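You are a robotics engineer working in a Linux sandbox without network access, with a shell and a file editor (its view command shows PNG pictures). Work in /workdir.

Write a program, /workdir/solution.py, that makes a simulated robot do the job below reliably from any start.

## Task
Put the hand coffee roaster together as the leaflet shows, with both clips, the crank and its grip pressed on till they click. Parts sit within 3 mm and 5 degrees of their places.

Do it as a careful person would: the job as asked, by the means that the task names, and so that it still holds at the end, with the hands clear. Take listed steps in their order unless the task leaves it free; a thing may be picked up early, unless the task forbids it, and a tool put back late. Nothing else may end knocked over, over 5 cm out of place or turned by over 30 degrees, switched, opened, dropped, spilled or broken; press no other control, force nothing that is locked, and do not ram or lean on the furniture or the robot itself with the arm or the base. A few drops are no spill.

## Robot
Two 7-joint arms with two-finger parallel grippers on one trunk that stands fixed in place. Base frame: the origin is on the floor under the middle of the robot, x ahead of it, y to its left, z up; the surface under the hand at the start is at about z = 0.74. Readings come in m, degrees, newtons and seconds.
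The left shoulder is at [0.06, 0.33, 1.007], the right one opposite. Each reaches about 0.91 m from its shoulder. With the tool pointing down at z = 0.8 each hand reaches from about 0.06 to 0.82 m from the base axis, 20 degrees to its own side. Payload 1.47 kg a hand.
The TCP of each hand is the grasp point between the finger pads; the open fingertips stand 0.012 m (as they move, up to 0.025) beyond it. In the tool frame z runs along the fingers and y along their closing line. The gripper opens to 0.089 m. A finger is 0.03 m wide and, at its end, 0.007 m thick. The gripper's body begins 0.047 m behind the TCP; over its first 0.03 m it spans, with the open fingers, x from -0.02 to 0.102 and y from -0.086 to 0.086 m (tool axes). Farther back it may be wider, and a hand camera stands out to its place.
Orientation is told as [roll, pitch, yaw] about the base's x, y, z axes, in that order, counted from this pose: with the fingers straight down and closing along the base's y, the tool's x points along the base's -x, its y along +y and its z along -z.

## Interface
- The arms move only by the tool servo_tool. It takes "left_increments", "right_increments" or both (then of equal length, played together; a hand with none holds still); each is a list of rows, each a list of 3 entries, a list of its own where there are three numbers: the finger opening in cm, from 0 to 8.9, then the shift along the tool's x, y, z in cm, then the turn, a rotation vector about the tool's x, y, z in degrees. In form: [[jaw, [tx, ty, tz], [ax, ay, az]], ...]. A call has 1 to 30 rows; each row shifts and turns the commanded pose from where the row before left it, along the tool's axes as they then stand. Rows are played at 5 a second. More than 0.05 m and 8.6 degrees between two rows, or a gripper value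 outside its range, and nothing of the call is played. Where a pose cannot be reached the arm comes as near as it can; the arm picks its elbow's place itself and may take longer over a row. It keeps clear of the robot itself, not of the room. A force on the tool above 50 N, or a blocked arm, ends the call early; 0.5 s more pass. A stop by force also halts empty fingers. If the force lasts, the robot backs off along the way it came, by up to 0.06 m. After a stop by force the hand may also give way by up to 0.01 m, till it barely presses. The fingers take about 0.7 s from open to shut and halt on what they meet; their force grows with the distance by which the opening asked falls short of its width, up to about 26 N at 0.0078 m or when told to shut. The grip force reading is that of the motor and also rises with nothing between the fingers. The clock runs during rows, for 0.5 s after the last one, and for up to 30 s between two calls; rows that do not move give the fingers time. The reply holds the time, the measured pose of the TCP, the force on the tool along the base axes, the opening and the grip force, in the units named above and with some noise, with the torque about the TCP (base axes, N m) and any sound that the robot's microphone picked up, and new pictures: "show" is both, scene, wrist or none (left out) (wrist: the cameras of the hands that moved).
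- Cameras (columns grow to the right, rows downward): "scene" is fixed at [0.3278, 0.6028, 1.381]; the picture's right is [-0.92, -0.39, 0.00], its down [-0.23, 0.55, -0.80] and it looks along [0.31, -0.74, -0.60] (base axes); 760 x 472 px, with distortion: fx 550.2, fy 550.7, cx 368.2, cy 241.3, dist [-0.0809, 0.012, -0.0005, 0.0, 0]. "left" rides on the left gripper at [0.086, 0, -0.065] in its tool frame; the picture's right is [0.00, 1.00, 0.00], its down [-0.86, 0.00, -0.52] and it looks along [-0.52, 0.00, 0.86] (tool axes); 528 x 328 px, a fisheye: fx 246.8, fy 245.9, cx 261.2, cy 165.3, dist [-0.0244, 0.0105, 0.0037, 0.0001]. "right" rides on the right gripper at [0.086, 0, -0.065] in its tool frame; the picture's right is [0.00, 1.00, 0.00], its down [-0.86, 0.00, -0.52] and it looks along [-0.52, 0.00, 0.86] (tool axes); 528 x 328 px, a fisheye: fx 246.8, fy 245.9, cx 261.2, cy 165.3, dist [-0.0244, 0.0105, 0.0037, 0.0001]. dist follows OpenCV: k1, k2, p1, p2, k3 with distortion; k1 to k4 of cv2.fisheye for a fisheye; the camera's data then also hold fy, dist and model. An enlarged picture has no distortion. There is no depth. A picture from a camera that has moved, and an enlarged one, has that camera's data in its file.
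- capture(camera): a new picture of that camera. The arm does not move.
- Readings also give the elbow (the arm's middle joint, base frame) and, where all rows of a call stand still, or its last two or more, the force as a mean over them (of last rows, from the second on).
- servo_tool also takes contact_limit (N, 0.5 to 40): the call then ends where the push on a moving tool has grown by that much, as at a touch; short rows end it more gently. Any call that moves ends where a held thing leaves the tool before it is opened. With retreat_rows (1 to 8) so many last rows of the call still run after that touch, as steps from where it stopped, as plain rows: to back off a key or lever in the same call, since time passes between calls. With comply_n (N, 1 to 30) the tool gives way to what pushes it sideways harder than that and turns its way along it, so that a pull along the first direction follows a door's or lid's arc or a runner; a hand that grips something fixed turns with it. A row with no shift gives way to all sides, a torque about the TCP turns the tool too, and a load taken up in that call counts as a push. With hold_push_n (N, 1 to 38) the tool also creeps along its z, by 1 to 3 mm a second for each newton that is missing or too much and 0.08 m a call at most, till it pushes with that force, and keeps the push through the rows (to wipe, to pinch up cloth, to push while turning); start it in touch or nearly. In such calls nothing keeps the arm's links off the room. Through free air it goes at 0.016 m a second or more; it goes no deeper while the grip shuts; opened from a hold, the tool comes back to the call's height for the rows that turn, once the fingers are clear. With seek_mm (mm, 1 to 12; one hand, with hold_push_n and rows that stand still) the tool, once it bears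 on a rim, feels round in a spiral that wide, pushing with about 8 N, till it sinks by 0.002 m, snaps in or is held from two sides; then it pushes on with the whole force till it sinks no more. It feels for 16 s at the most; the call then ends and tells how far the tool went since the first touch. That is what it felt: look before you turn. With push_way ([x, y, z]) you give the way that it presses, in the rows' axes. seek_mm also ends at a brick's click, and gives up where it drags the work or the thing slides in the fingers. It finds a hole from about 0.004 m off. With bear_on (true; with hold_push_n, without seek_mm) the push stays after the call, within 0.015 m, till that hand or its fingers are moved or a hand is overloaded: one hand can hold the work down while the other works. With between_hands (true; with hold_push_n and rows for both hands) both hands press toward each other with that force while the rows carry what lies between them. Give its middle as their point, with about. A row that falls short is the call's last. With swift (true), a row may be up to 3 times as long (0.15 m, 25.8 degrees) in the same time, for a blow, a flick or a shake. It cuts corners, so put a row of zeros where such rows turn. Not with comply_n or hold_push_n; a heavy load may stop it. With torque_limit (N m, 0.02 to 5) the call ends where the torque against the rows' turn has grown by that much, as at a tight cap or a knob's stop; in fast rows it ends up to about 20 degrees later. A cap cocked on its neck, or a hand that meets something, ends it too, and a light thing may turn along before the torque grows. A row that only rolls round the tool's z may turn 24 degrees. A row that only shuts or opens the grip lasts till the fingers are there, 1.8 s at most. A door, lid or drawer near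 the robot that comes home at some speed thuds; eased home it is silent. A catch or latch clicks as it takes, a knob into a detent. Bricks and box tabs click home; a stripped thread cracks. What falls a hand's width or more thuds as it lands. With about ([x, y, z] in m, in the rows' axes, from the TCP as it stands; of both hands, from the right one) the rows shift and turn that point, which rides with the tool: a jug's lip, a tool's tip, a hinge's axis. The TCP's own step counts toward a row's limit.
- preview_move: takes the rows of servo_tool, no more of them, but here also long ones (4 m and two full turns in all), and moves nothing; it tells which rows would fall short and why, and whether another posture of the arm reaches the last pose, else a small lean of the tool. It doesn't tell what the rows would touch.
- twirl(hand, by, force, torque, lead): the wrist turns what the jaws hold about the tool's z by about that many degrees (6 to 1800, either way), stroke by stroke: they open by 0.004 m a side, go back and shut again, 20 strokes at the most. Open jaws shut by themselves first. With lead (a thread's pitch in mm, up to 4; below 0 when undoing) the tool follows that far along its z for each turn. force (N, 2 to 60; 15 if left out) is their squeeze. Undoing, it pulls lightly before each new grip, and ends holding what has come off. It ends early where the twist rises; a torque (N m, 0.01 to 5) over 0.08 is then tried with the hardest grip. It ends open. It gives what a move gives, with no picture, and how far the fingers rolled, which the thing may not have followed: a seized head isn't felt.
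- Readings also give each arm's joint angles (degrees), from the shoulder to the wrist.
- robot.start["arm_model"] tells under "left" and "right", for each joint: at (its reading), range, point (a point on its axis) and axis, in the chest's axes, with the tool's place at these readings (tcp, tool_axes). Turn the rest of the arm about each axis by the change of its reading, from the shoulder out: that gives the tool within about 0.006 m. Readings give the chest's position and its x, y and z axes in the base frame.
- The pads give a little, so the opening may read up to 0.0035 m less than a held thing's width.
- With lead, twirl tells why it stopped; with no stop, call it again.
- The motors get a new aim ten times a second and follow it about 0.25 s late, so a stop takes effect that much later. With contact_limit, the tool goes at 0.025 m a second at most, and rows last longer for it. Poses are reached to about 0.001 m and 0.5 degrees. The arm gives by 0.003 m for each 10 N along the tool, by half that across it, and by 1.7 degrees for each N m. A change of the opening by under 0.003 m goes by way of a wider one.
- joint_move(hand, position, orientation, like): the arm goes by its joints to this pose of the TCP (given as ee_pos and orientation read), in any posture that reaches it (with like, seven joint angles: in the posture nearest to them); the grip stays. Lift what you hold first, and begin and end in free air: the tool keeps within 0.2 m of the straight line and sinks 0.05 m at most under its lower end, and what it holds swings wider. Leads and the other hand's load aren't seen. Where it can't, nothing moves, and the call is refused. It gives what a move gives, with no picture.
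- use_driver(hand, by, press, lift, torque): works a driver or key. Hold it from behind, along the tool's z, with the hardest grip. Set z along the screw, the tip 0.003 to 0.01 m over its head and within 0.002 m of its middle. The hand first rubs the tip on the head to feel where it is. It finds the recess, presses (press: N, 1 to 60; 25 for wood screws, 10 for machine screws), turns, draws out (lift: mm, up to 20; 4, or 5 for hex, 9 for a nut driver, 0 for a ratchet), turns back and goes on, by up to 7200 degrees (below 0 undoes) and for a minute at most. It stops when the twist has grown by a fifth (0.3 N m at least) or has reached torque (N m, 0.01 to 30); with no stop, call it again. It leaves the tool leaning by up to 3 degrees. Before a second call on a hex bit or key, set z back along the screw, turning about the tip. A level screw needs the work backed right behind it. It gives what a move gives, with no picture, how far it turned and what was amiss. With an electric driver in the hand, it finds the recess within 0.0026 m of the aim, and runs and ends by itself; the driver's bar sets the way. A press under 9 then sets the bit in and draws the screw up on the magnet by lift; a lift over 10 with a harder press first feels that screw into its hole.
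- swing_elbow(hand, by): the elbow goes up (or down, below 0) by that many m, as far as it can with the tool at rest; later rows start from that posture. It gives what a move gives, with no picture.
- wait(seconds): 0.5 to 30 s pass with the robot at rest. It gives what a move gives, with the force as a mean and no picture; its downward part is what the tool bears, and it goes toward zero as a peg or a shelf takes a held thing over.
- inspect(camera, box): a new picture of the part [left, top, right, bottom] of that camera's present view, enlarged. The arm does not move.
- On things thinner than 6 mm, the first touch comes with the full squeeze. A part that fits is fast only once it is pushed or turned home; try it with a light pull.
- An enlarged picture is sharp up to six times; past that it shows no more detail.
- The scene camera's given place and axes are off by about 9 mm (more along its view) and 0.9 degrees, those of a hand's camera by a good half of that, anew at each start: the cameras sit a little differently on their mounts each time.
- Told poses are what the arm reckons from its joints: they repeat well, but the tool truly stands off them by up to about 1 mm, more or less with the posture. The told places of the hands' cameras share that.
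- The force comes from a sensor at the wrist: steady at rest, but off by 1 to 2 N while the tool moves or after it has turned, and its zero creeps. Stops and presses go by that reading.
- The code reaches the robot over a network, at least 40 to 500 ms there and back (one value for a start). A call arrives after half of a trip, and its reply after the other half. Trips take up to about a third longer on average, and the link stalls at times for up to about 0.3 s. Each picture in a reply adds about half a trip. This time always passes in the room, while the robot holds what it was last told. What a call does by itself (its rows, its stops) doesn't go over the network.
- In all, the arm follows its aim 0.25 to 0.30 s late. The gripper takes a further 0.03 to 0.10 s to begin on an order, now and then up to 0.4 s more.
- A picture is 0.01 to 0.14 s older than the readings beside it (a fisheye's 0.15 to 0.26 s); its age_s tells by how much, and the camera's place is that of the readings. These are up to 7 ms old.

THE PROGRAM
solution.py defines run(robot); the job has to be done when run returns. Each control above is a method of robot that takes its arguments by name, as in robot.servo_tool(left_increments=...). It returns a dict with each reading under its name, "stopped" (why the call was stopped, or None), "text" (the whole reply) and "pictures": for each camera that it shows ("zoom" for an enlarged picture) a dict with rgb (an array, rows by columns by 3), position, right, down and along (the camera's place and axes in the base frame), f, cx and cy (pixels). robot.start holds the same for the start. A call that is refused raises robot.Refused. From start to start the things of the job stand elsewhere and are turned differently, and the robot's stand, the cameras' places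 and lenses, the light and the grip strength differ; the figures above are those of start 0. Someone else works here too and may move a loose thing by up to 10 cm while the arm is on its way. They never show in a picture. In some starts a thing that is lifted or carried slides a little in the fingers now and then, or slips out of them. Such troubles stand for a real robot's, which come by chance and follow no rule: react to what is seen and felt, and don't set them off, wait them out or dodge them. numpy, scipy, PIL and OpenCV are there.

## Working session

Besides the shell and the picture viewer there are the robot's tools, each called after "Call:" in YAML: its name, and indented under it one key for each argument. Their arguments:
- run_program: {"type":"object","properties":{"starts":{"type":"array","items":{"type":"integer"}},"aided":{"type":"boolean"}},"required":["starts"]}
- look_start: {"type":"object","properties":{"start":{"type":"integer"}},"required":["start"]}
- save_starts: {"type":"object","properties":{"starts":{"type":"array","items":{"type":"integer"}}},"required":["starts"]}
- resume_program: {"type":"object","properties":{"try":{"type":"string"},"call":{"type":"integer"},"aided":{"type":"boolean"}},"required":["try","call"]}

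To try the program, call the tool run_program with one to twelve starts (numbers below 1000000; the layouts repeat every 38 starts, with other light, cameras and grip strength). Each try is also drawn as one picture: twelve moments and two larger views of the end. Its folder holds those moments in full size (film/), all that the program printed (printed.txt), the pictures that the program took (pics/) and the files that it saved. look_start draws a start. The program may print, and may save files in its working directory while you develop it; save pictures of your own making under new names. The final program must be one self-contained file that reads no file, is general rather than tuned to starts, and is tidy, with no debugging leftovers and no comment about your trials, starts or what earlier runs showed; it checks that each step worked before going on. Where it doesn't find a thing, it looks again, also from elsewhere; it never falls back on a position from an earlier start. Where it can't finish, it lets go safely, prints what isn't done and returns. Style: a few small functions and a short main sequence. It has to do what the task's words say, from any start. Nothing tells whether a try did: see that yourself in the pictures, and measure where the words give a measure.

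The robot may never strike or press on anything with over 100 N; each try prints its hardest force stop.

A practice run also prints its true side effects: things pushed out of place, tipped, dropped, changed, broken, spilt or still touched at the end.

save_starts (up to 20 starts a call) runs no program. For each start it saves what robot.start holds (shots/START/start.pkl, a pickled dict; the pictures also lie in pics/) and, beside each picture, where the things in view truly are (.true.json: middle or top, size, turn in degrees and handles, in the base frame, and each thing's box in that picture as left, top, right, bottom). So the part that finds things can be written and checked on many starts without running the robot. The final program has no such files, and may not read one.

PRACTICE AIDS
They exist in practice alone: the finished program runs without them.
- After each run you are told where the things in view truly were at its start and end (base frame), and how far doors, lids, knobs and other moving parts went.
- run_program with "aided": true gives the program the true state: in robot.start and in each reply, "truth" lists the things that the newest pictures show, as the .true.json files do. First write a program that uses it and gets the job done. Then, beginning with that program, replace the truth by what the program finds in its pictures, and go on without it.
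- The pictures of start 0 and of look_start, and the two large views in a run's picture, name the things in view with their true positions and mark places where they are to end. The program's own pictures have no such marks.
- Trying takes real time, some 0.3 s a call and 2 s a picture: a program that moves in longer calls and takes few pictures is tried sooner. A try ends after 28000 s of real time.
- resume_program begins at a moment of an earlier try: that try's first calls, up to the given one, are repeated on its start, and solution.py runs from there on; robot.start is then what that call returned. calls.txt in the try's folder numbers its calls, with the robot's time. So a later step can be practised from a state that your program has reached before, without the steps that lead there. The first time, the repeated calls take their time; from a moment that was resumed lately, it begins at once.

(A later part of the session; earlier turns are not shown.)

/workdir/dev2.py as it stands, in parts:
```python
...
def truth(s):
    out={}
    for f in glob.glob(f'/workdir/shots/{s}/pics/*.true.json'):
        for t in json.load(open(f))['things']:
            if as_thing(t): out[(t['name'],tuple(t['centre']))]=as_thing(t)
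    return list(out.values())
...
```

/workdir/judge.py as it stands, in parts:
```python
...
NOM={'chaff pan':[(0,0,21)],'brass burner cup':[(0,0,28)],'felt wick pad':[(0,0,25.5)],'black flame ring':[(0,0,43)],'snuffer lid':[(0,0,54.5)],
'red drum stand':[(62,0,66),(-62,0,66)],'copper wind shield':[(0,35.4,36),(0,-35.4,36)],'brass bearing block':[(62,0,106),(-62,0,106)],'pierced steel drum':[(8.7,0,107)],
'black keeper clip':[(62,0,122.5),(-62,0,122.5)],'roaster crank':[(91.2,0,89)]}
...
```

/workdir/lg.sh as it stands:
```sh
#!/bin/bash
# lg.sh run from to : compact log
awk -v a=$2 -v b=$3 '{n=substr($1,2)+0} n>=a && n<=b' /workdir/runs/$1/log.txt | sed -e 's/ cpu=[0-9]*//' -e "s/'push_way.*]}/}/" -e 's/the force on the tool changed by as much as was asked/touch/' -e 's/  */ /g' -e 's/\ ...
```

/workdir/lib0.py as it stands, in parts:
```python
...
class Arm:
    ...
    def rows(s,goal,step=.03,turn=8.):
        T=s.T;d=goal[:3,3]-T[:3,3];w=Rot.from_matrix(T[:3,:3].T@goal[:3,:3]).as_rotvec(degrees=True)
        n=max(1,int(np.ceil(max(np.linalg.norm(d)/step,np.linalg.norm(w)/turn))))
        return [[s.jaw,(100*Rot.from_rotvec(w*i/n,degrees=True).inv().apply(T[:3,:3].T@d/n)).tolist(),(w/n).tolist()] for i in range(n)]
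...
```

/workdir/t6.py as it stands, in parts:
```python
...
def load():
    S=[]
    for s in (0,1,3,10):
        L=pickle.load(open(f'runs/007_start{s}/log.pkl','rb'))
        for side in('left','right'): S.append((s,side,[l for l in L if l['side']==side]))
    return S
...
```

```bash
cd /workdir; cat judge2.py
```

```text
import pickle,sys,glob,numpy as np,collections
exec(open('judge.py').read().split('for d in sorted')[0])
np.set_printoptions(precision=1,suppress=True,linewidth=200)
D=collections.defaultdict(list)
for run in sys.argv[1:]:
  for d in sorted(glob.glob(f'/workdir/runs/{run}_start*'),key=lambda d:int(d.split('start')[-1])):
    try: T=pickle.load(open(d+'/truth.pkl','rb'))
    except Exception: continue
    for k,ps in NOM.items():
        for n,c,y,t in last(T,k) if k in T else []:
            b=[x for x in T['iron roaster base'] if x[0]<=n][-1];a=np.radians(b[2]);v=1000*(np.array(c)-b[1])
            r=np.array([v[0]*np.cos(a)+v[1]*np.sin(a),-v[0]*np.sin(a)+v[1]*np.cos(a),1000*c[2]-740]);j=int(np.argmin([np.linalg.norm(r-p) for p in ps]));e=r-ps[j]
            if np.linalg.norm(e)<8: D[k,j].append(np.r_[e,t or 0])
for (k,j),v in sorted(D.items()):
    v=np.array(v);print(k[-12:].ljust(12),j,len(v),'mean',v.mean(0),'sd',v.std(0),'min',v.min(0),'max',v.max(0))
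for k in ('pierced steel drum','roaster crank'): print(np.array(D[k,0])[:,0])
```

```bash
cd /workdir && W=170 ./lg.sh 016_start13 890 2000 | tail -100
```

```text
[1070 t=2650] plan grip right w 22 grasp [-11.4 11.4 42. -11.8 -28.4 -43.9] posture [515.3 73.8 146.6]
[1071 t=2668] servo l 13 p [310.7 419.9 999.8] [-0.1 -0.2 -56.2] F [-0.1 -0.6 -0.5] gap 88.8 0.0 
[1072 t=2673] servo r 17 p [545.7 -87.4 820.9] [5.7 59.1 -62.2] F [1.8 -1.8 -1.2] gap 29.5 0.1 
[1073 t=2673] APP 273 confirm grip 1 views 0.22 at [536.2 -63.6 751.1] up 0.01 moved [0.1 0.9 0. ]
[1074 t=2674] servo r 2 p [544.2 -85.7 790.1] [5.6 59.3 -62.1] F [1.9 -1.9 -1.3] gap 29.5 0.1 
[1075 t=2676] servo r 6 {cl: 5} p [544.7 -85.6 766.9] [5.4 59.3 -62.3] F [-0.1 0. 0. ] gap 29.5 0.0 
[1076 t=2677] servo r 2 p [544.7 -85.5 768.2] [5.4 59.3 -62.3] F [-0.1 0.2 0.2] gap 29.5 0.1 
[1077 t=2678] servo r 2 p [544.7 -85.5 768.1] [5.4 59.3 -62.3] F [-0.1 0. 0.1] gap 21.6 27.9 
[1078 t=2680] servo r 4 p [544.5 -85.6 823.2] [5.5 59.2 -61.8] F [0.2 0.3 0.2] gap 21.6 27.5 
[1079 t=2684] servo r 16 p [414.4 -158.2 820.8] [-63.2 37.8 -151.2] F [-1. 0.8 0.5] gap 21.6 28.1 
[1080 t=2685] servo r 3 p [421.2 -129.4 821.7] [-63.4 37.7 -151.2] F [-0.9 0.9 0.3] gap 21.6 27.7 
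[1081 t=2690] servo l 17 p [334.3 -24.6 1014.5] [-0.1 0. -80.1] F [-0.5 -0.6 -0.1] gap 88.8 0.0 
[1083 t=2690] REG 274 tie base 16 moved [1.3 -0.9 0. 0. 0. -0.2] at [440.7 40.8 755. ] sup 0.46
[1083 t=2690] REG 275 seen_grasp grip 1 moved [0.9 0.1 -0. 0.1 -0. -0.2] at [415.4 -105.3 809.6] sup 0.39
[1083 t=2690] GOAL [427.9 -84.6 821.8] [20.9 81. -108.7] slide [0.5 0. -0.1 -0. 0.3 0. ]
[1084 t=2694] servo r 7 {cl: 6} p [423.6 -109.1 821.5] [-63.4 37.7 -151.2] F [0.1 -0.1 -0.1] gap 21.6 27.2 
[1086 t=2694] REG 276 tie base 16 moved [-0.3 -0.2 0. 0. 0. -0.2] at [440.4 40.6 755. ] sup 0.46
[1086 t=2694] REG 277 seen_grasp grip 1 moved [0. 0.5 -0.2 0. -0. -0.1] at [417. -84.6 809.4] sup 0.37
[1086 t=2694] GOAL [428. -85.2 821.7] [21.2 81.1 -108.8] slide [0.1 0. 0.5 -0. 0.1 0. ]
[1087 t=2696] servo r 2 p [424.1 -107.9 822.4] [-63.4 37.8 -151.2] F [-0.1 0.1 -0.4] gap 21.6 27.8 
[1088 t=2699] servo r 13 {cl: 3.5} p [428. -83.1 821.1] [-63.4 37.7 -151.1] F [-0.1 -0.3 0. ] gap 21.6 27.5 
[1088 t=2699] inserted; short -2.1 clicked False
[1089 t=2703] servo l 16 p [308.9 419.7 1000.8] [0.1 0. -40.3] F [-0.6 -0.5 -0.8] gap 88.8 0.0 
[1090 t=2708] servo l 15 p [445.4 61.1 913.1] [0.1 0.1 -100.3] F [-0.8 -0.8 0.1] gap 64.1 0.0 
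[1091 t=2709] servo l 2 p [443.9 60.3 881.1] [-0.1 0.1 -100.9] F [-0.7 -0.7 0.3] gap 64.1 0.2 
[1092 t=2711] servo l 6 {cl: 5} p [444.4 60.3 858.5] [-0.2 0.1 -100.8] F [0.1 0.2 -0.1] gap 64.1 0.2 
[1093 t=2712] servo l 2 p [444.5 60.4 858.8] [0.4 0. -100.8] F [0. 0.1 0. ] gap 64.1 0.0 
[1094 t=2714] servo l 2 p [444.3 60.6 858.6] [0.3 -0.1 -100.9] F [-0.2 0.4 0.1] gap 54.7 27.7 
[1095 t=2715] servo r 2 p [428.5 -82.7 821.1] [-63.4 37.7 -151.1] F [-0.4 -1.4 0. ] gap 21.6 28.1 
[1096 t=2716] servo r 2 p [428.8 -81.6 821.4] [-63.2 37.6 -151.2] F [0. -2.6 0.3] gap 21.6 27.5 heard: snap
[1097 t=2717] servo r 2 p [428.5 -82. 821.4] [-63.2 37.6 -151.2] F [1.3 -1.8 0.2] gap 21.6 28.1 
[1098 t=2718] servo l 2 p [444. 60.1 858.6] [0.2 0. -100.9] F [-0.1 0.1 0.1] gap 60.0 0.1 
[1099 t=2720] servo l 5 p [444.3 60.2 913.6] [0.2 0. -100.9] F [0. 0.2 0.2] gap 60.0 0.1 
[1100 t=2721] servo r 2 p [428. -81. 821.5] [-63.4 37.7 -151.2] F [-0.1 0.1 0.2] gap 25.7 0.2 
[1101 t=2722] servo r 5 p [417.7 -134.7 821.6] [-63.4 37.7 -151.2] F [0.2 0.2 0.1] gap 25.7 0.1 
[1101 t=2722] astray [-0.2 0.3 0. ]
[1102 t=2726] servo r 17 p [310.5 -420.4 999.8] [-0.1 0.3 -92.6] F [0.1 0.1 1.3] gap 25.7 0.0 
[1103 t=2729] servo l 6 p [448.5 63.2 955. ] [0. 0.1 -109.8] F [0.2 0. 0.2] gap 88.8 0.0 
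[1105 t=2734] servo l 24 p [448.7 18. 955.3] [0. 0. 109.9] F [0.2 0.1 0.3] gap 88.8 0.1 
[1107 t=2739] servo l 19 p [415.7 55.5 954.4] [-0.3 0. 10.3] F [0.7 -0.1 -1.1] gap 88.8 0.0 
[1108 t=2739] REG 278 tie base 1 moved [-1.8 1.4 0. 0. 0. 0.4] at [438.6 42.1 755. ] sup 0.55
[1108 t=2739] REG 279 centre_drum drum 1 moved [1.3 2.9 0.7 0. 0. 0. ] at [438.2 35.6 848.3] sup 0.47
[1109 t=2744] servo l 16 p [310.7 420.5 1001.5] [0.3 0.1 79.6] F [0.2 -0.1 -0.2] gap 88.8 0.1 
[1110 t=2751] servo l 30 p [423.1 114.8 924.9] [-0.3 0.4 -130.6] F [0.1 0.1 0.5] gap 64.1 0.0 
[1111 t=2753] servo l 8 p [442.1 61.8 912. ] [0. 0.3 -100.5] F [0. 0.1 0.2] gap 64.1 0.0 
[1112 t=2754] servo l 2 p [442.3 61.6 880.7] [0.2 -0.3 -100. ] F [0.2 -0.1 0.5] gap 64.1 0.1 
[1113 t=2756] servo l 6 {cl: 5} p [442.7 62.1 858.8] [-0.2 0.4 -100.5] F [0. 0.2 0.1] gap 64.1 0.0 
[1114 t=2757] servo l 2 p [442.2 61.4 858.8] [0.2 -0.3 -100.5] F [-0.1 0.2 -0.1] gap 64.1 0.2 
[1115 t=2759] servo l 2 p [442.3 61.6 858.9] [0.4 -0.3 -100.5] F [2.4 -0.6 -0.3] gap 55.2 28.0 
[1116 t=2761] servo l 6 {cl: 8} p [441.9 58.7 859.1] [0.3 -0.4 -100.5] F [2.5 0.1 0.5] gap 55.2 28.1 
[1117 t=2762] servo l 2 p [441.6 58.6 858.7] [0.3 -0.4 -100.5] F [-0.2 0.1 -0.2] gap 60.0 0.0 
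[1118 t=2764] servo l 5 p [441.6 58.8 913.6] [0.3 -0.4 -100.5] F [0. 0. -0.1] gap 60.0 0.1 
[1119 t=2766] servo l 6 p [446.9 64. 954.9] [-0.3 0.1 -109.8] F [-0.1 0.2 0.1] gap 88.8 0.0 
[1121 t=2772] servo l 24 p [446.8 19.2 955.1] [-0.3 0.2 109.8] F [0. 0. 0.] gap 88.8 0.0 
[1123 t=2776] servo l 19 p [413.2 57.4 955.3] [0.2 0.1 10.3] F [0.6 -0.1 -1.5] gap 88.8 0.1 
[1124 t=2776] REG 280 tie base 1 moved [-0.1 -0.4 0. 0. 0. -0. ] at [438.5 41.7 755. ] sup 0.54
[1124 t=2776] REG 281 centre_drum drum 1 moved [0.9 2.6 1.1 0. 0. 0. ] at [437.7 34.9 848.7] sup 0.70
[1125 t=2781] servo l 16 p [311.2 420.1 999.3] [-0.1 0.1 79.8] F [0. 0.1 -0.3] gap 88.8 0.0 
[1126 t=2788] servo l 30 p [422. 113.8 926.9] [-0.2 -0.2 -130.7] F [-0.1 0.2 0.3] gap 64.1 0.0 
[1127 t=2790] servo l 8 p [441.5 60.6 914.2] [0. 0. -100.8] F [0. 0. -0.1] gap 64.1 0.0 
[1128 t=2792] servo l 2 p [441.7 61.6 880.7] [-0.1 -0.1 -100.3] F [0.1 -0.1 -0.1] gap 64.1 0.1 
[1129 t=2793] servo l 6 {cl: 5} p [441.7 61.5 859. ] [0. 0. -100.3] F [0. 0.2 0.1] gap 64.1 0.0 
[1130 t=2794] servo l 2 p [442.8 61. 859. ] [0. -0.1 -100.3] F [0. 0.4 0.1] gap 64.1 0.1 
[1131 t=2796] servo l 2 p [443. 61.3 858.3] [0. -0.1 -100.3] F [-0.1 0. 0.2] gap 54.7 27.7 
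[1132 t=2798] servo l 5 {cl: 8} p [442.4 59.1 858.4] [0. -0.1 -100.2] F [0.9 0.2 0. ] gap 54.7 27.8 
[1133 t=2799] servo l 2 p [442.4 59.1 858.4] [0. -0.1 -100.2] F [0. 0.1 0. ] gap 60.0 0.0 
[1134 t=2801] servo l 5 p [442. 58.5 913.7] [0. -0.1 -100.2] F [-0.1 0.1 0.1] gap 60.0 0.1 
[1135 t=2803] servo l 6 p [447.1 64.7 955.1] [0. 0. -109.8] F [0.1 -0.2 0. ] gap 88.8 0.1 
[1137 t=2809] servo l 24 p [446.6 19.4 954.6] [-0.2 0.2 109.5] F [0. 0.2 0.1] gap 88.8 0.1 
[1139 t=2814] servo l 19 p [413.7 56.1 954.6] [0.1 0.2 10.5] F [0.8 0. -1.5] gap 88.8 0.1 
[1140 t=2814] REG 282 tie base 1 moved [0.3 0.2 0. 0. 0. 0. ] at [438.8 41.8 755. ] sup 0.55
[1140 t=2814] REG 283 centre_drum drum 1 moved [0.7 2.2 0.9 0. 0. 0. ] at [437.8 34.7 848.5] sup 0.63
[1141 t=2818] servo l 16 p [311. 420.8 1001.1] [-0.2 -0.1 79.3] F [0. 0. -0.2] gap 88.8 0.1 
[1142 t=2825] servo l 30 p [424.4 114.6 925.2] [-0.5 -0.2 -130.2] F [-0.5 0. 0.3] gap 64.1 0.1 
[1143 t=2828] servo l 8 p [444. 62.2 912.2] [-0.2 0. -100.2] F [-0.1 0.3 0. ] gap 64.1 0.2 
[1144 t=2829] servo l 2 p [442. 61.3 880.6] [-0.1 0. -100.2] F [-0.1 0.1 0.1] gap 64.1 0.1 
[1145 t=2831] servo l 6 {cl: 5} p [443.2 61.9 858.3] [0.2 -0.1 -100.2] F [0.2 -0.2 0.4] gap 64.1 0.2 
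[1146 t=2832] servo l 2 p [442. 61.4 859.3] [-0.3 0. -100.8] F [0.4 -0.1 0.3] gap 64.1 0.0 
[1147 t=2833] servo l 2 p [442.6 61.2 859.2] [-0.1 0. -100.7] F [1.3 0.1 0. ] gap 55.2 28.1 
[1148 t=2835] servo l 5 {cl: 8} p [442.4 59.2 859.2] [-0.1 -0.1 -100.7] F [1.4 -0.2 0.2] gap 55.2 27.3 
[1149 t=2836] servo l 2 p [442.1 59. 859. ] [0. 0.4 -100.7] F [-0.1 -0.3 0. ] gap 60.0 0.0 
[1150 t=2838] servo l 5 p [442. 59.5 913.9] [0. 0.4 -100.7] F [-0.1 -0.2 0.2] gap 60.0 0.0 
[1151 t=2840] servo l 6 p [447.1 64.2 954.8] [-0.1 -0.2 -109.8] F [0. -0.1 0.2] gap 88.8 0.0 
[1153 t=2846] servo l 24 p [446.9 19.4 954.7] [0.1 0.1 110. ] F [-0.1 0. 0.2] gap 88.8 0.1 
[1155 t=2850] servo l 19 p [413.5 56.5 954.7] [0.1 -0.1 9.9] F [0.6 -0.5 -1. ] gap 88.8 0.1 
[1156 t=2850] REG 284 tie base 1 moved [0.1 -0.1 0. 0. 0. 0.1] at [438.9 41.8 755. ] sup 0.54
[1156 t=2850] REG 285 centre_drum drum 1 moved [0.6 1.9 0.9 0. 0. 0. ] at [437.8 34.3 848.6] sup 0.61
[1157 t=2855] servo l 16 p [309.1 419.7 999.7] [0. -0.2 79.7] F [0.3 -0.2 -0.1] gap 88.8 0.1 
[1158 t=2862] servo l 30 p [424.7 114.3 927.9] [0. 0. -130.5] F [-0.1 -0.2 0.5] gap 64.1 0.0 
[1159 t=2864] servo l 8 p [443.9 61.8 916. ] [-0.1 -0.2 -100. ] F [0.3 -0.3 0.6] gap 64.1 0.1 
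[1160 t=2866] servo l 2 p [442. 61.8 880.6] [-0.1 -0.2 -100.5] F [0. -0.3 0.3] gap 64.1 0.2 
[1161 t=2867] servo l 6 {cl: 5} p [443. 61.5 859. ] [0.5 0.1 -100. ] F [0.1 0.3 0. ] gap 64.1 0.1 
[1162 t=2868] servo l 2 p [443. 61.3 858. ] [0. 0.3 -100.5] F [0. 0.2 0. ] gap 64.1 0.2 
[1163 t=2870] servo l 2 p [442.8 61.1 858.2] [-0.2 -0.2 -100.3] F [0.4 0.1 0.2] gap 54.7 26.7 
[1164 t=2872] servo l 4 {cl: 8} p [442.4 59.5 858.3] [-0.2 -0.2 -100.3] F [1.6 -0.2 0.2] gap 54.7 27.6 
[1165 t=2873] servo l 2 p [442.4 59.4 858.3] [-0.2 -0.2 -100.3] F [0.1 0.1 0.3] gap 60.0 0.1 
[1166 t=2875] servo l 5 p [442. 59.3 913.1] [-0.2 -0.2 -100.3] F [0. 0.1 0. ] gap 60.0 0.1 
[1167 t=2878] servo l 14 p [309.8 419.9 1001.2] [0.2 0.1 -45.6] F [0.3 0.1 -0.8] gap 60.0 0.0 
[1168 t=2881] joint l 0 {'hand': 'left'} p [310.3 420. 1000.1] [-0.1 -0.1 -45.5] F [0.3 -0.2 -0.9] gap 60.0 0.0 
[1168 t=2881] END
```

View /workdir/runs/016_start13/film.png

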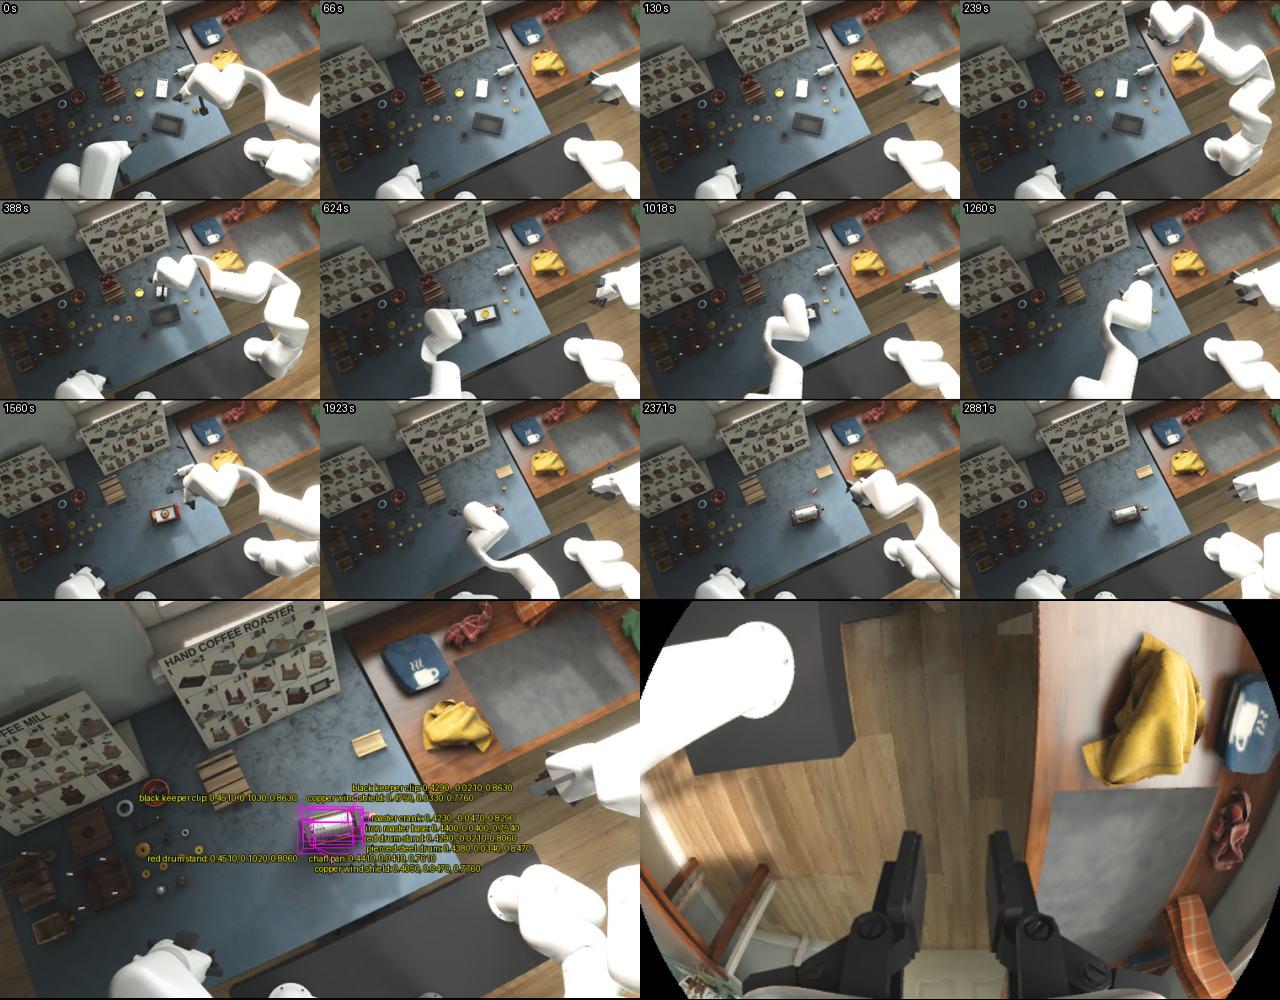

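```bash
cd /workdir && python3 judge.py 014 | cut -c1-220; python3 judge.py 015 | cut -c1-80; grep -h -A9 "plan drum" runs/016_start{2,5,9}/log.txt | sed -e 's/ cpu=[0-9]*//; s/ q \[[^]]*\]//; s/  */ /g' | cut -c1-150
```

```text
 1 pan 1.0 cup 0.0 pad 1.1 ring 0.0 lid 0.5 stand 0.2 stand 1.0 shiel 0.9 shiel 0.9 block 0.2 block 0.2 drum 0.7 clip 0.6 clip 1.1 crank 0.2
 3 pan 1.0 cup 0.0 pad 1.1 ring 0.0 lid 1.1 stand 0.0 stand 1.0 shiel 0.6 shiel 1.1 block 1.0 block 0.0 drum 1.7 clip 1.5 clip 1.1 crank 2.2
 6 pan 1.0 cup 1.0 pad 2.1 ring 1.0 lid 1.1 stand 0.9 stand 0.1 shiel 1.5 shiel 0.5 block 0.1 block 0.9 drum 1.2 clip 1.0 clip 0.5 crank 223.0!
 7 pan 1.0 cup 1.4 pad 1.1 ring 1.0 lid 1.5 stand 1.1 stand 1.0 shiel 0.9 shiel 0.2 block 0.2 block 1.0 drum 0.8 clip 0.6 clip 2.0 crank 1.4
 8 pan 1.4 cup 1.4 pad 2.3 ring 2.2 lid 2.1 stand 0.8 stand 1.0 shiel 1.2 shiel 1.6 block 0.8 block 1.0 drum 0.8 clip 1.1 clip 0.9 crank 0.9
10 pan 1.4 cup 2.8! pad 133.6! ring 121.9! lid 389.9! stand 187.7! stand 197.3! shiel 250.0! shiel 248.8! block 158.2! block 135.0! drum 234.9! clip 152.3! clip 228.8! crank 281.0!
11 pan 0.0 cup 0.0 pad 2.3 ring 1.0 lid 0.5 stand 0.1 stand 0.9 shiel 0.9 shiel 0.5 block 0.9 block 0.1 drum 0.9 clip 1.0 clip 0.5 crank 89.0!
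 0 pan 172.7! cup 9.8! pad 191.6! ring 4.2! lid 217.7! stand 161.1! stand 208.6!
 2 pan 0.0 cup 1.0 pad 2.3 ring 379.9! lid 10.5! stand 266.4! stand 258.5! shiel
 5 pan 0.0 cup 0.0 pad 1.5 ring 0.0 lid 0.5 stand 72.1! stand 195.4! shiel 272.1
 9 pan 1.0 cup 1.0 pad 1.1 ring 2.0 lid 2.3 stand 0.2 stand 0.8 shiel 0.2 shiel 
10 pan 1.0 cup 2.0 pad 3.2! ring 2.0 lid 273.3! stand 191.7! stand 155.2! shiel 
12 pan 0.0 cup 1.0 pad 182.5! ring 1.0 lid 2.3 stand 68.7! stand 255.1! shiel 17
13 pan 13.9! cup 11.4! pad 114.4! ring 177.3! lid 17.2! stand 301.9! stand 333.4
15 pan 0.0 cup 0.0 pad 2.3 ring 0.0 lid 173.8! stand 56.3! stand 301.1! shiel 1.
16 pan 1.4 cup 1.0 pad 1.1 ring 1.0 lid 1.5 stand 192.2! stand 9.1! shiel 234.8!
17 pan 1.0 cup 1.0 pad 1.1 ring 1.0 lid 2.1 stand 0.8 stand 256.6! shiel 62.2! s
18 pan 1.0 cup 1.0 pad 1.1 ring 0.0 lid 1.1 stand 0.2 stand 0.2 shiel 83.3! shie
19 pan 1.0 cup 0.0 pad 0.5 ring 0.0 lid 0.5 stand 1.0 stand 0.4 shiel 0.5 shiel 
[627 t=1632] plan drum right w 56 grasp [ 3.8 -0. 10.3 -0. 20. -0. ] posture [633.1 56.3 68.4]
[628 t=1640] servo l 13 p [310.1 419.3 999.9] [ 0. -0.1 -49. ] F [-1. -0.2 0. ] gap 89.0 0.0 
[629 t=1644] servo r 15 p [ 309.2 -418.6 999.8] [ -0.1 0.1 112.3] F [0.2 0. 0. ] gap 19.2 0.2 
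[630 t=1648] joint r 0 {'hand': 'right'} p [ 310. -420.1 1000.7] [ 0. -0.1 112.1] F [ 0. -0.1 -0.1] gap 19.2 0.1 
[631 t=1654] servo r 26 p [ 792.5 -152.5 835.8] [ -0.1 20. -112.5] F [-0.1 0.2 0. ] gap 63.7 0.1 
[632 t=1654] APP 180 confirm cradle 1 views 0.44 at [ 789.8 -158.5 769.7] up 1.00 moved [-0. -0.4 0.1]
[633 t=1656] servo r 2 p [ 793. -154.2 804.6] [ -0.1 20. -112.5] F [-0.1 -0.2 0.2] gap 63.7 0.1 
[634 t=1657] servo r 6 {'contact_limit': 5} p [ 791.7 -153.4 782.7] [ 0.5 20. -112.3] F [ 0. -0.1 -0.2] gap 63.7 0.0 
[635 t=1658] servo r 2 p [ 792.8 -153.2 782.2] [ -0.1 20. -112.5] F [ 0. -0.1 -0.1] gap 63.7 0.1 
[636 t=1660] servo r 2 p [ 792.9 -153.3 782.4] [ -0.1 20. -112.5] F [ 0. 0.1 -0.2] gap 55.7 28.2 
--
[547 t=1321] plan drum right w 56 grasp [-0. -3.6 13.5 15. -0. -0. ] posture [581.4 38.3 77.2]
[548 t=1331] servo l 16 p [ 309.7 419.9 1000.4] [ -0.2 0.1 -126.8] F [-0.3 0.4 -0.2] gap 18.4 0.0 
[549 t=1333] joint l 0 {'hand': 'left'} p [310. 419.9 999.4] [ 0. -0.1 -126.9] F [ 0.3 -0.1 0.3] gap 18.4 0.0 
[550 t=1340] servo r 30 p [ 719.4 -143.7 851.2] [ 13.4 3.4 -97. ] F [0. 0.1 0.2] gap 64.0 0.1 
[551 t=1342] servo r 5 p [ 750.6 -136.1 840.8] [ 15. -0.2 -83.6] F [-0.4 0.1 0.1] gap 64.0 0.0 
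[552 t=1342] APP 161 confirm cradle 1 views 0.43 at [ 755.6 -144.6 770. ] up 1.00 moved [-0. -0.2 0.1]
[553 t=1343] servo r 2 p [ 750.6 -135.4 808.2] [ 14.9 0.1 -83.6] F [-0.5 1. 0.8] gap 64.0 0.1 
[554 t=1345] servo r 6 {'contact_limit': 5} p [ 751.2 -135.6 786. ] [ 14.9 0.3 -83.6] F [-0.1 0.2 0. ] gap 64.0 0.2 
[555 t=1346] servo r 2 p [ 751.2 -135.5 785.9] [ 15. -0.2 -83.6] F [ 0.1 0.2 -0.2] gap 64.0 0.0 
[556 t=1348] servo r 2 p [ 751.1 -135.5 785.9] [ 14.9 -0.2 -83.6] F [ 0. 0. -0.1] gap 55.7 20.7 
--
[499 t=1156] plan drum right w 56 grasp [ 0. -0. 7. -0. -0. -180.] posture [ 622.4 63.9 -105.9]
[500 t=1165] servo l 18 p [ 310.1 420. 1000. ] [ -0.1 -0.1 -114.8] F [-0.5 0.4 -0.2] gap 19.1 0.0 
[501 t=1167] joint l 0 {'hand': 'left'} p [ 309.8 419.8 1000.1] [ 0.1 0.1 -114.4] F [-0.2 0.4 -0.5] gap 19.1 0.1 
[502 t=1171] servo r 14 p [716.6 -94.5 833.7] [-0.1 0.1 93.7] F [ 1.5 -1.1 2. ] gap 63.6 0.0 
[503 t=1171] APP 168 confirm cradle 1 views 0.22 at [ 716.9 -104.7 769.9] up 1.00 moved [ 0.1 -0.6 0. ]
[504 t=1172] servo r 2 p [717.2 -95.3 800.9] [-0.1 0.1 93.7] F [ 1.5 -1.1 2.2] gap 63.6 0.0 
[505 t=1174] servo r 6 {'contact_limit': 5} p [717.5 -94.6 779.6] [ 0.3 -0.3 93.7] F [-0.1 -0.1 0.1] gap 63.6 0.1 
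[506 t=1175] servo r 2 p [717.6 -95.2 779.6] [-0.1 0.1 93.7] F [-0.1 -0.1 0. ] gap 63.6 0.1 
[507 t=1177] servo r 2 p [717.5 -95.3 779.6] [-0.1 0.1 93.7] F [ 0.1 -0.4 -0.1] gap 55.4 27.7 
[508 t=1178] servo r 4 p [716.5 -95.6 834. ] [ 0. 0.1 93.7] F [-0.1 -0.3 -2. ] gap 55.4 27.9 
```

```bash
cd /workdir && cat > t73.py <<'E'
import pickle,sys,re,numpy as np
exec(open('judge.py').read().split('for d in sorted')[0])
# history of a part's true offset over the steps
for run in sys.argv[2:]:
    d='/workdir/runs/'+run;T=pickle.load(open(d+'/truth.pkl','rb'))
    marks=[(int(m[1]),m[2]) for m in re.finditer(r'\[(\d+) t=.*===== (.*)',open(d+'/log.txt').read())]
    print(run)
    for k in sys.argv[1].split(','):
        k=[n for n in NOM if k in n][0];rows={}
        for n,c,y,t in T[k]:
            b=[x for x in T['iron roaster base'] if x[0]<=n][-1];a=np.radians(b[2]);v=1000*(np.array(c)-b[1])
            r=np.array([v[0]*np.cos(a)+v[1]*np.sin(a),-v[0]*np.sin(a)+v[1]*np.cos(a),1000*c[2]-740]);e=min((r-p for p in NOM[k]),key=np.linalg.norm)
            if np.linalg.norm(e)<8: rows[([m for i,m in marks if i<=n] or ['(-,'])[-1].split(',')[0][1:]]=e
        print(' ',k[-6:],' '.join(f'{s}:{e[0]:.1f},{e[1]:.1f}' for s,e in rows.items()))
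E
python3 t73.py pan,cup,ring,lid 016_start13 016_start6 016_start10 016_start2
```

```text
016_start13
  ff pan 0:-0.2,1.0 1:-0.2,1.0 2:-0.2,1.0 3:-0.2,1.0 4:-0.2,1.0 5:-0.2,1.0 6:-1.2,0.8 7:-1.2,0.8 8:-1.2,0.8 9:-1.2,0.8 10:-1.2,0.8 11:-1.2,0.8 12:-1.2,0.8 13:-1.2,0.8 14:-1.2,0.8 15:-1.2,0.8
  er cup 1:-0.2,1.0 2:-0.3,2.0 3:-0.3,2.0 4:-0.3,2.0 5:-0.3,2.0 6:-2.1,0.6 7:-2.1,0.6 8:-2.1,0.6 9:-2.1,0.6 10:-2.1,0.6 11:-2.1,0.6 12:-2.1,0.6 13:-2.1,0.6 14:-2.1,0.6 15:-2.1,0.6
  e ring 3:0.6,2.1 4:0.6,2.1 5:0.6,2.1 6:-2.1,0.6 7:-2.1,0.6 8:-2.1,0.6 9:-2.1,0.6 10:-2.1,0.6 11:-2.1,0.6 12:-2.1,0.6 13:-2.1,0.6 14:-2.1,0.6 15:-2.1,0.6
  er lid 4:0.6,2.1 5:0.6,2.1 6:-3.1,0.5 7:-3.1,0.5 8:-3.1,0.5 9:-3.1,0.5 10:-3.1,0.5 11:-3.1,0.5 12:-3.1,0.5 13:-3.1,0.5 14:-3.1,0.5 15:-3.1,0.5
016_start6
  ff pan 0:-0.0,0.0 1:-0.0,0.0 2:-0.0,0.0 3:-0.0,0.0 4:-0.0,0.0 5:-0.0,0.0 6:-0.0,0.0 7:-0.0,0.0 8:-0.0,0.0 9:-0.0,0.0 10:-0.0,0.0 11:-0.0,0.0 12:-0.0,0.0 13:-0.0,0.0 14:-0.0,0.0 15:-0.0,0.0
  er cup 1:-1.0,-0.0 2:-1.0,-0.0 3:-0.0,0.0 4:0.0,-1.0 5:0.0,-1.0 6:0.0,-1.0 7:0.0,-1.0 8:0.0,-1.0 9:0.0,-1.0 10:0.0,-1.0 11:0.0,-1.0 12:0.0,-1.0 13:0.0,-1.0 14:0.0,-1.0 15:0.0,-1.0
  e ring 3:0.0,-1.0 4:1.0,-1.0 5:1.0,-1.0 6:1.0,-1.0 7:1.0,-1.0 8:1.0,-1.0 9:1.0,-1.0 10:1.0,-1.0 11:1.0,-1.0 12:1.0,-1.0 13:1.0,-1.0 14:1.0,-1.0 15:1.0,-1.0
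  er lid 4:2.0,-1.0 5:2.0,-1.0 6:2.0,-1.0 7:2.0,-1.0 8:2.0,-1.0 9:2.0,-1.0 10:2.0,-1.0 11:2.0,-1.0 12:2.0,-1.0 13:2.0,-1.0 14:2.0,-1.0 15:2.0,-1.0
016_start10
  ff pan 0:-0.1,1.0 1:-0.1,1.0 2:-0.1,1.0 3:-0.1,1.0 4:-0.1,1.0 5:-0.1,1.0 6:-0.1,1.0 7:-0.1,1.0 8:-0.1,1.0 9:-0.1,1.0 10:-0.1,1.0 11:-0.1,1.0 12:-0.1,1.0 13:-0.1,1.0 14:-0.1,1.0 15:-0.1,1.0
  er cup 1:-0.1,1.0 2:-0.1,1.0 3:-0.2,2.0 4:-0.2,2.0 5:-0.2,2.0 6:-0.2,2.0 7:-0.2,2.0 8:-0.2,2.0 9:-0.2,2.0 10:-0.2,2.0 11:-0.2,2.0 12:-0.2,2.0 13:-0.2,2.0 14:-0.2,2.0 15:-0.2,2.0
  e ring 3:-0.1,1.0 4:-1.1,0.9 5:-1.1,0.9 6:-1.1,0.9 7:-1.1,0.9 8:-1.1,0.9 9:-1.1,0.9 10:-1.1,0.9 11:-1.1,0.9 12:-1.1,0.9 13:-1.1,0.9 14:-1.1,0.9 15:-1.1,0.9
  er lid 4:-0.1,1.0 5:-0.1,1.0 6:-0.1,1.0 7:-0.1,1.0 8:-0.1,1.0 9:-0.1,1.0 10:-0.1,1.0 11:-0.1,1.0 12:-0.1,1.0 13:-0.1,1.0 14:-0.1,1.0 15:-0.1,1.0
016_start2
  ff pan 0:-0.0,0.0 1:-0.0,0.0 2:-0.0,0.0 3:-0.0,0.0 4:-0.0,0.0 5:-0.0,0.0 6:-0.0,0.0 7:-0.0,0.0 8:-0.0,0.0 9:-0.0,0.0 10:-0.0,0.0 11:-0.0,0.0 12:-0.0,0.0 13:-0.0,0.0 14:-0.0,0.0 15:-0.0,0.0
  er cup 1:-0.0,0.0 2:-0.0,0.0 3:0.3,-0.9 4:0.3,-0.9 5:0.3,-0.9 6:0.3,-0.9 7:0.3,-0.9 8:0.3,-0.9 9:0.3,-0.9 10:0.3,-0.9 11:0.3,-0.9 12:0.3,-0.9 13:0.3,-0.9 14:0.3,-0.9 15:0.3,-0.9
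  e ring 3:0.3,-0.9 4:1.3,-0.6 5:1.3,-0.6 6:1.3,-0.6 7:1.3,-0.6 8:1.3,-0.6 9:1.3,-0.6 10:1.3,-0.6 11:1.3,-0.6 12:1.3,-0.6 13:1.3,-0.6 14:1.3,-0.6 15:1.3,-0.6
  er lid 4:1.3,-0.6 5:1.3,-0.6 6:1.3,-0.6 7:1.3,-0.6 8:1.3,-0.6 9:1.3,-0.6 10:1.3,-0.6 11:1.3,-0.6 12:1.3,-0.6 13:1.3,-0.6 14:1.3,-0.6 15:1.3,-0.6
```

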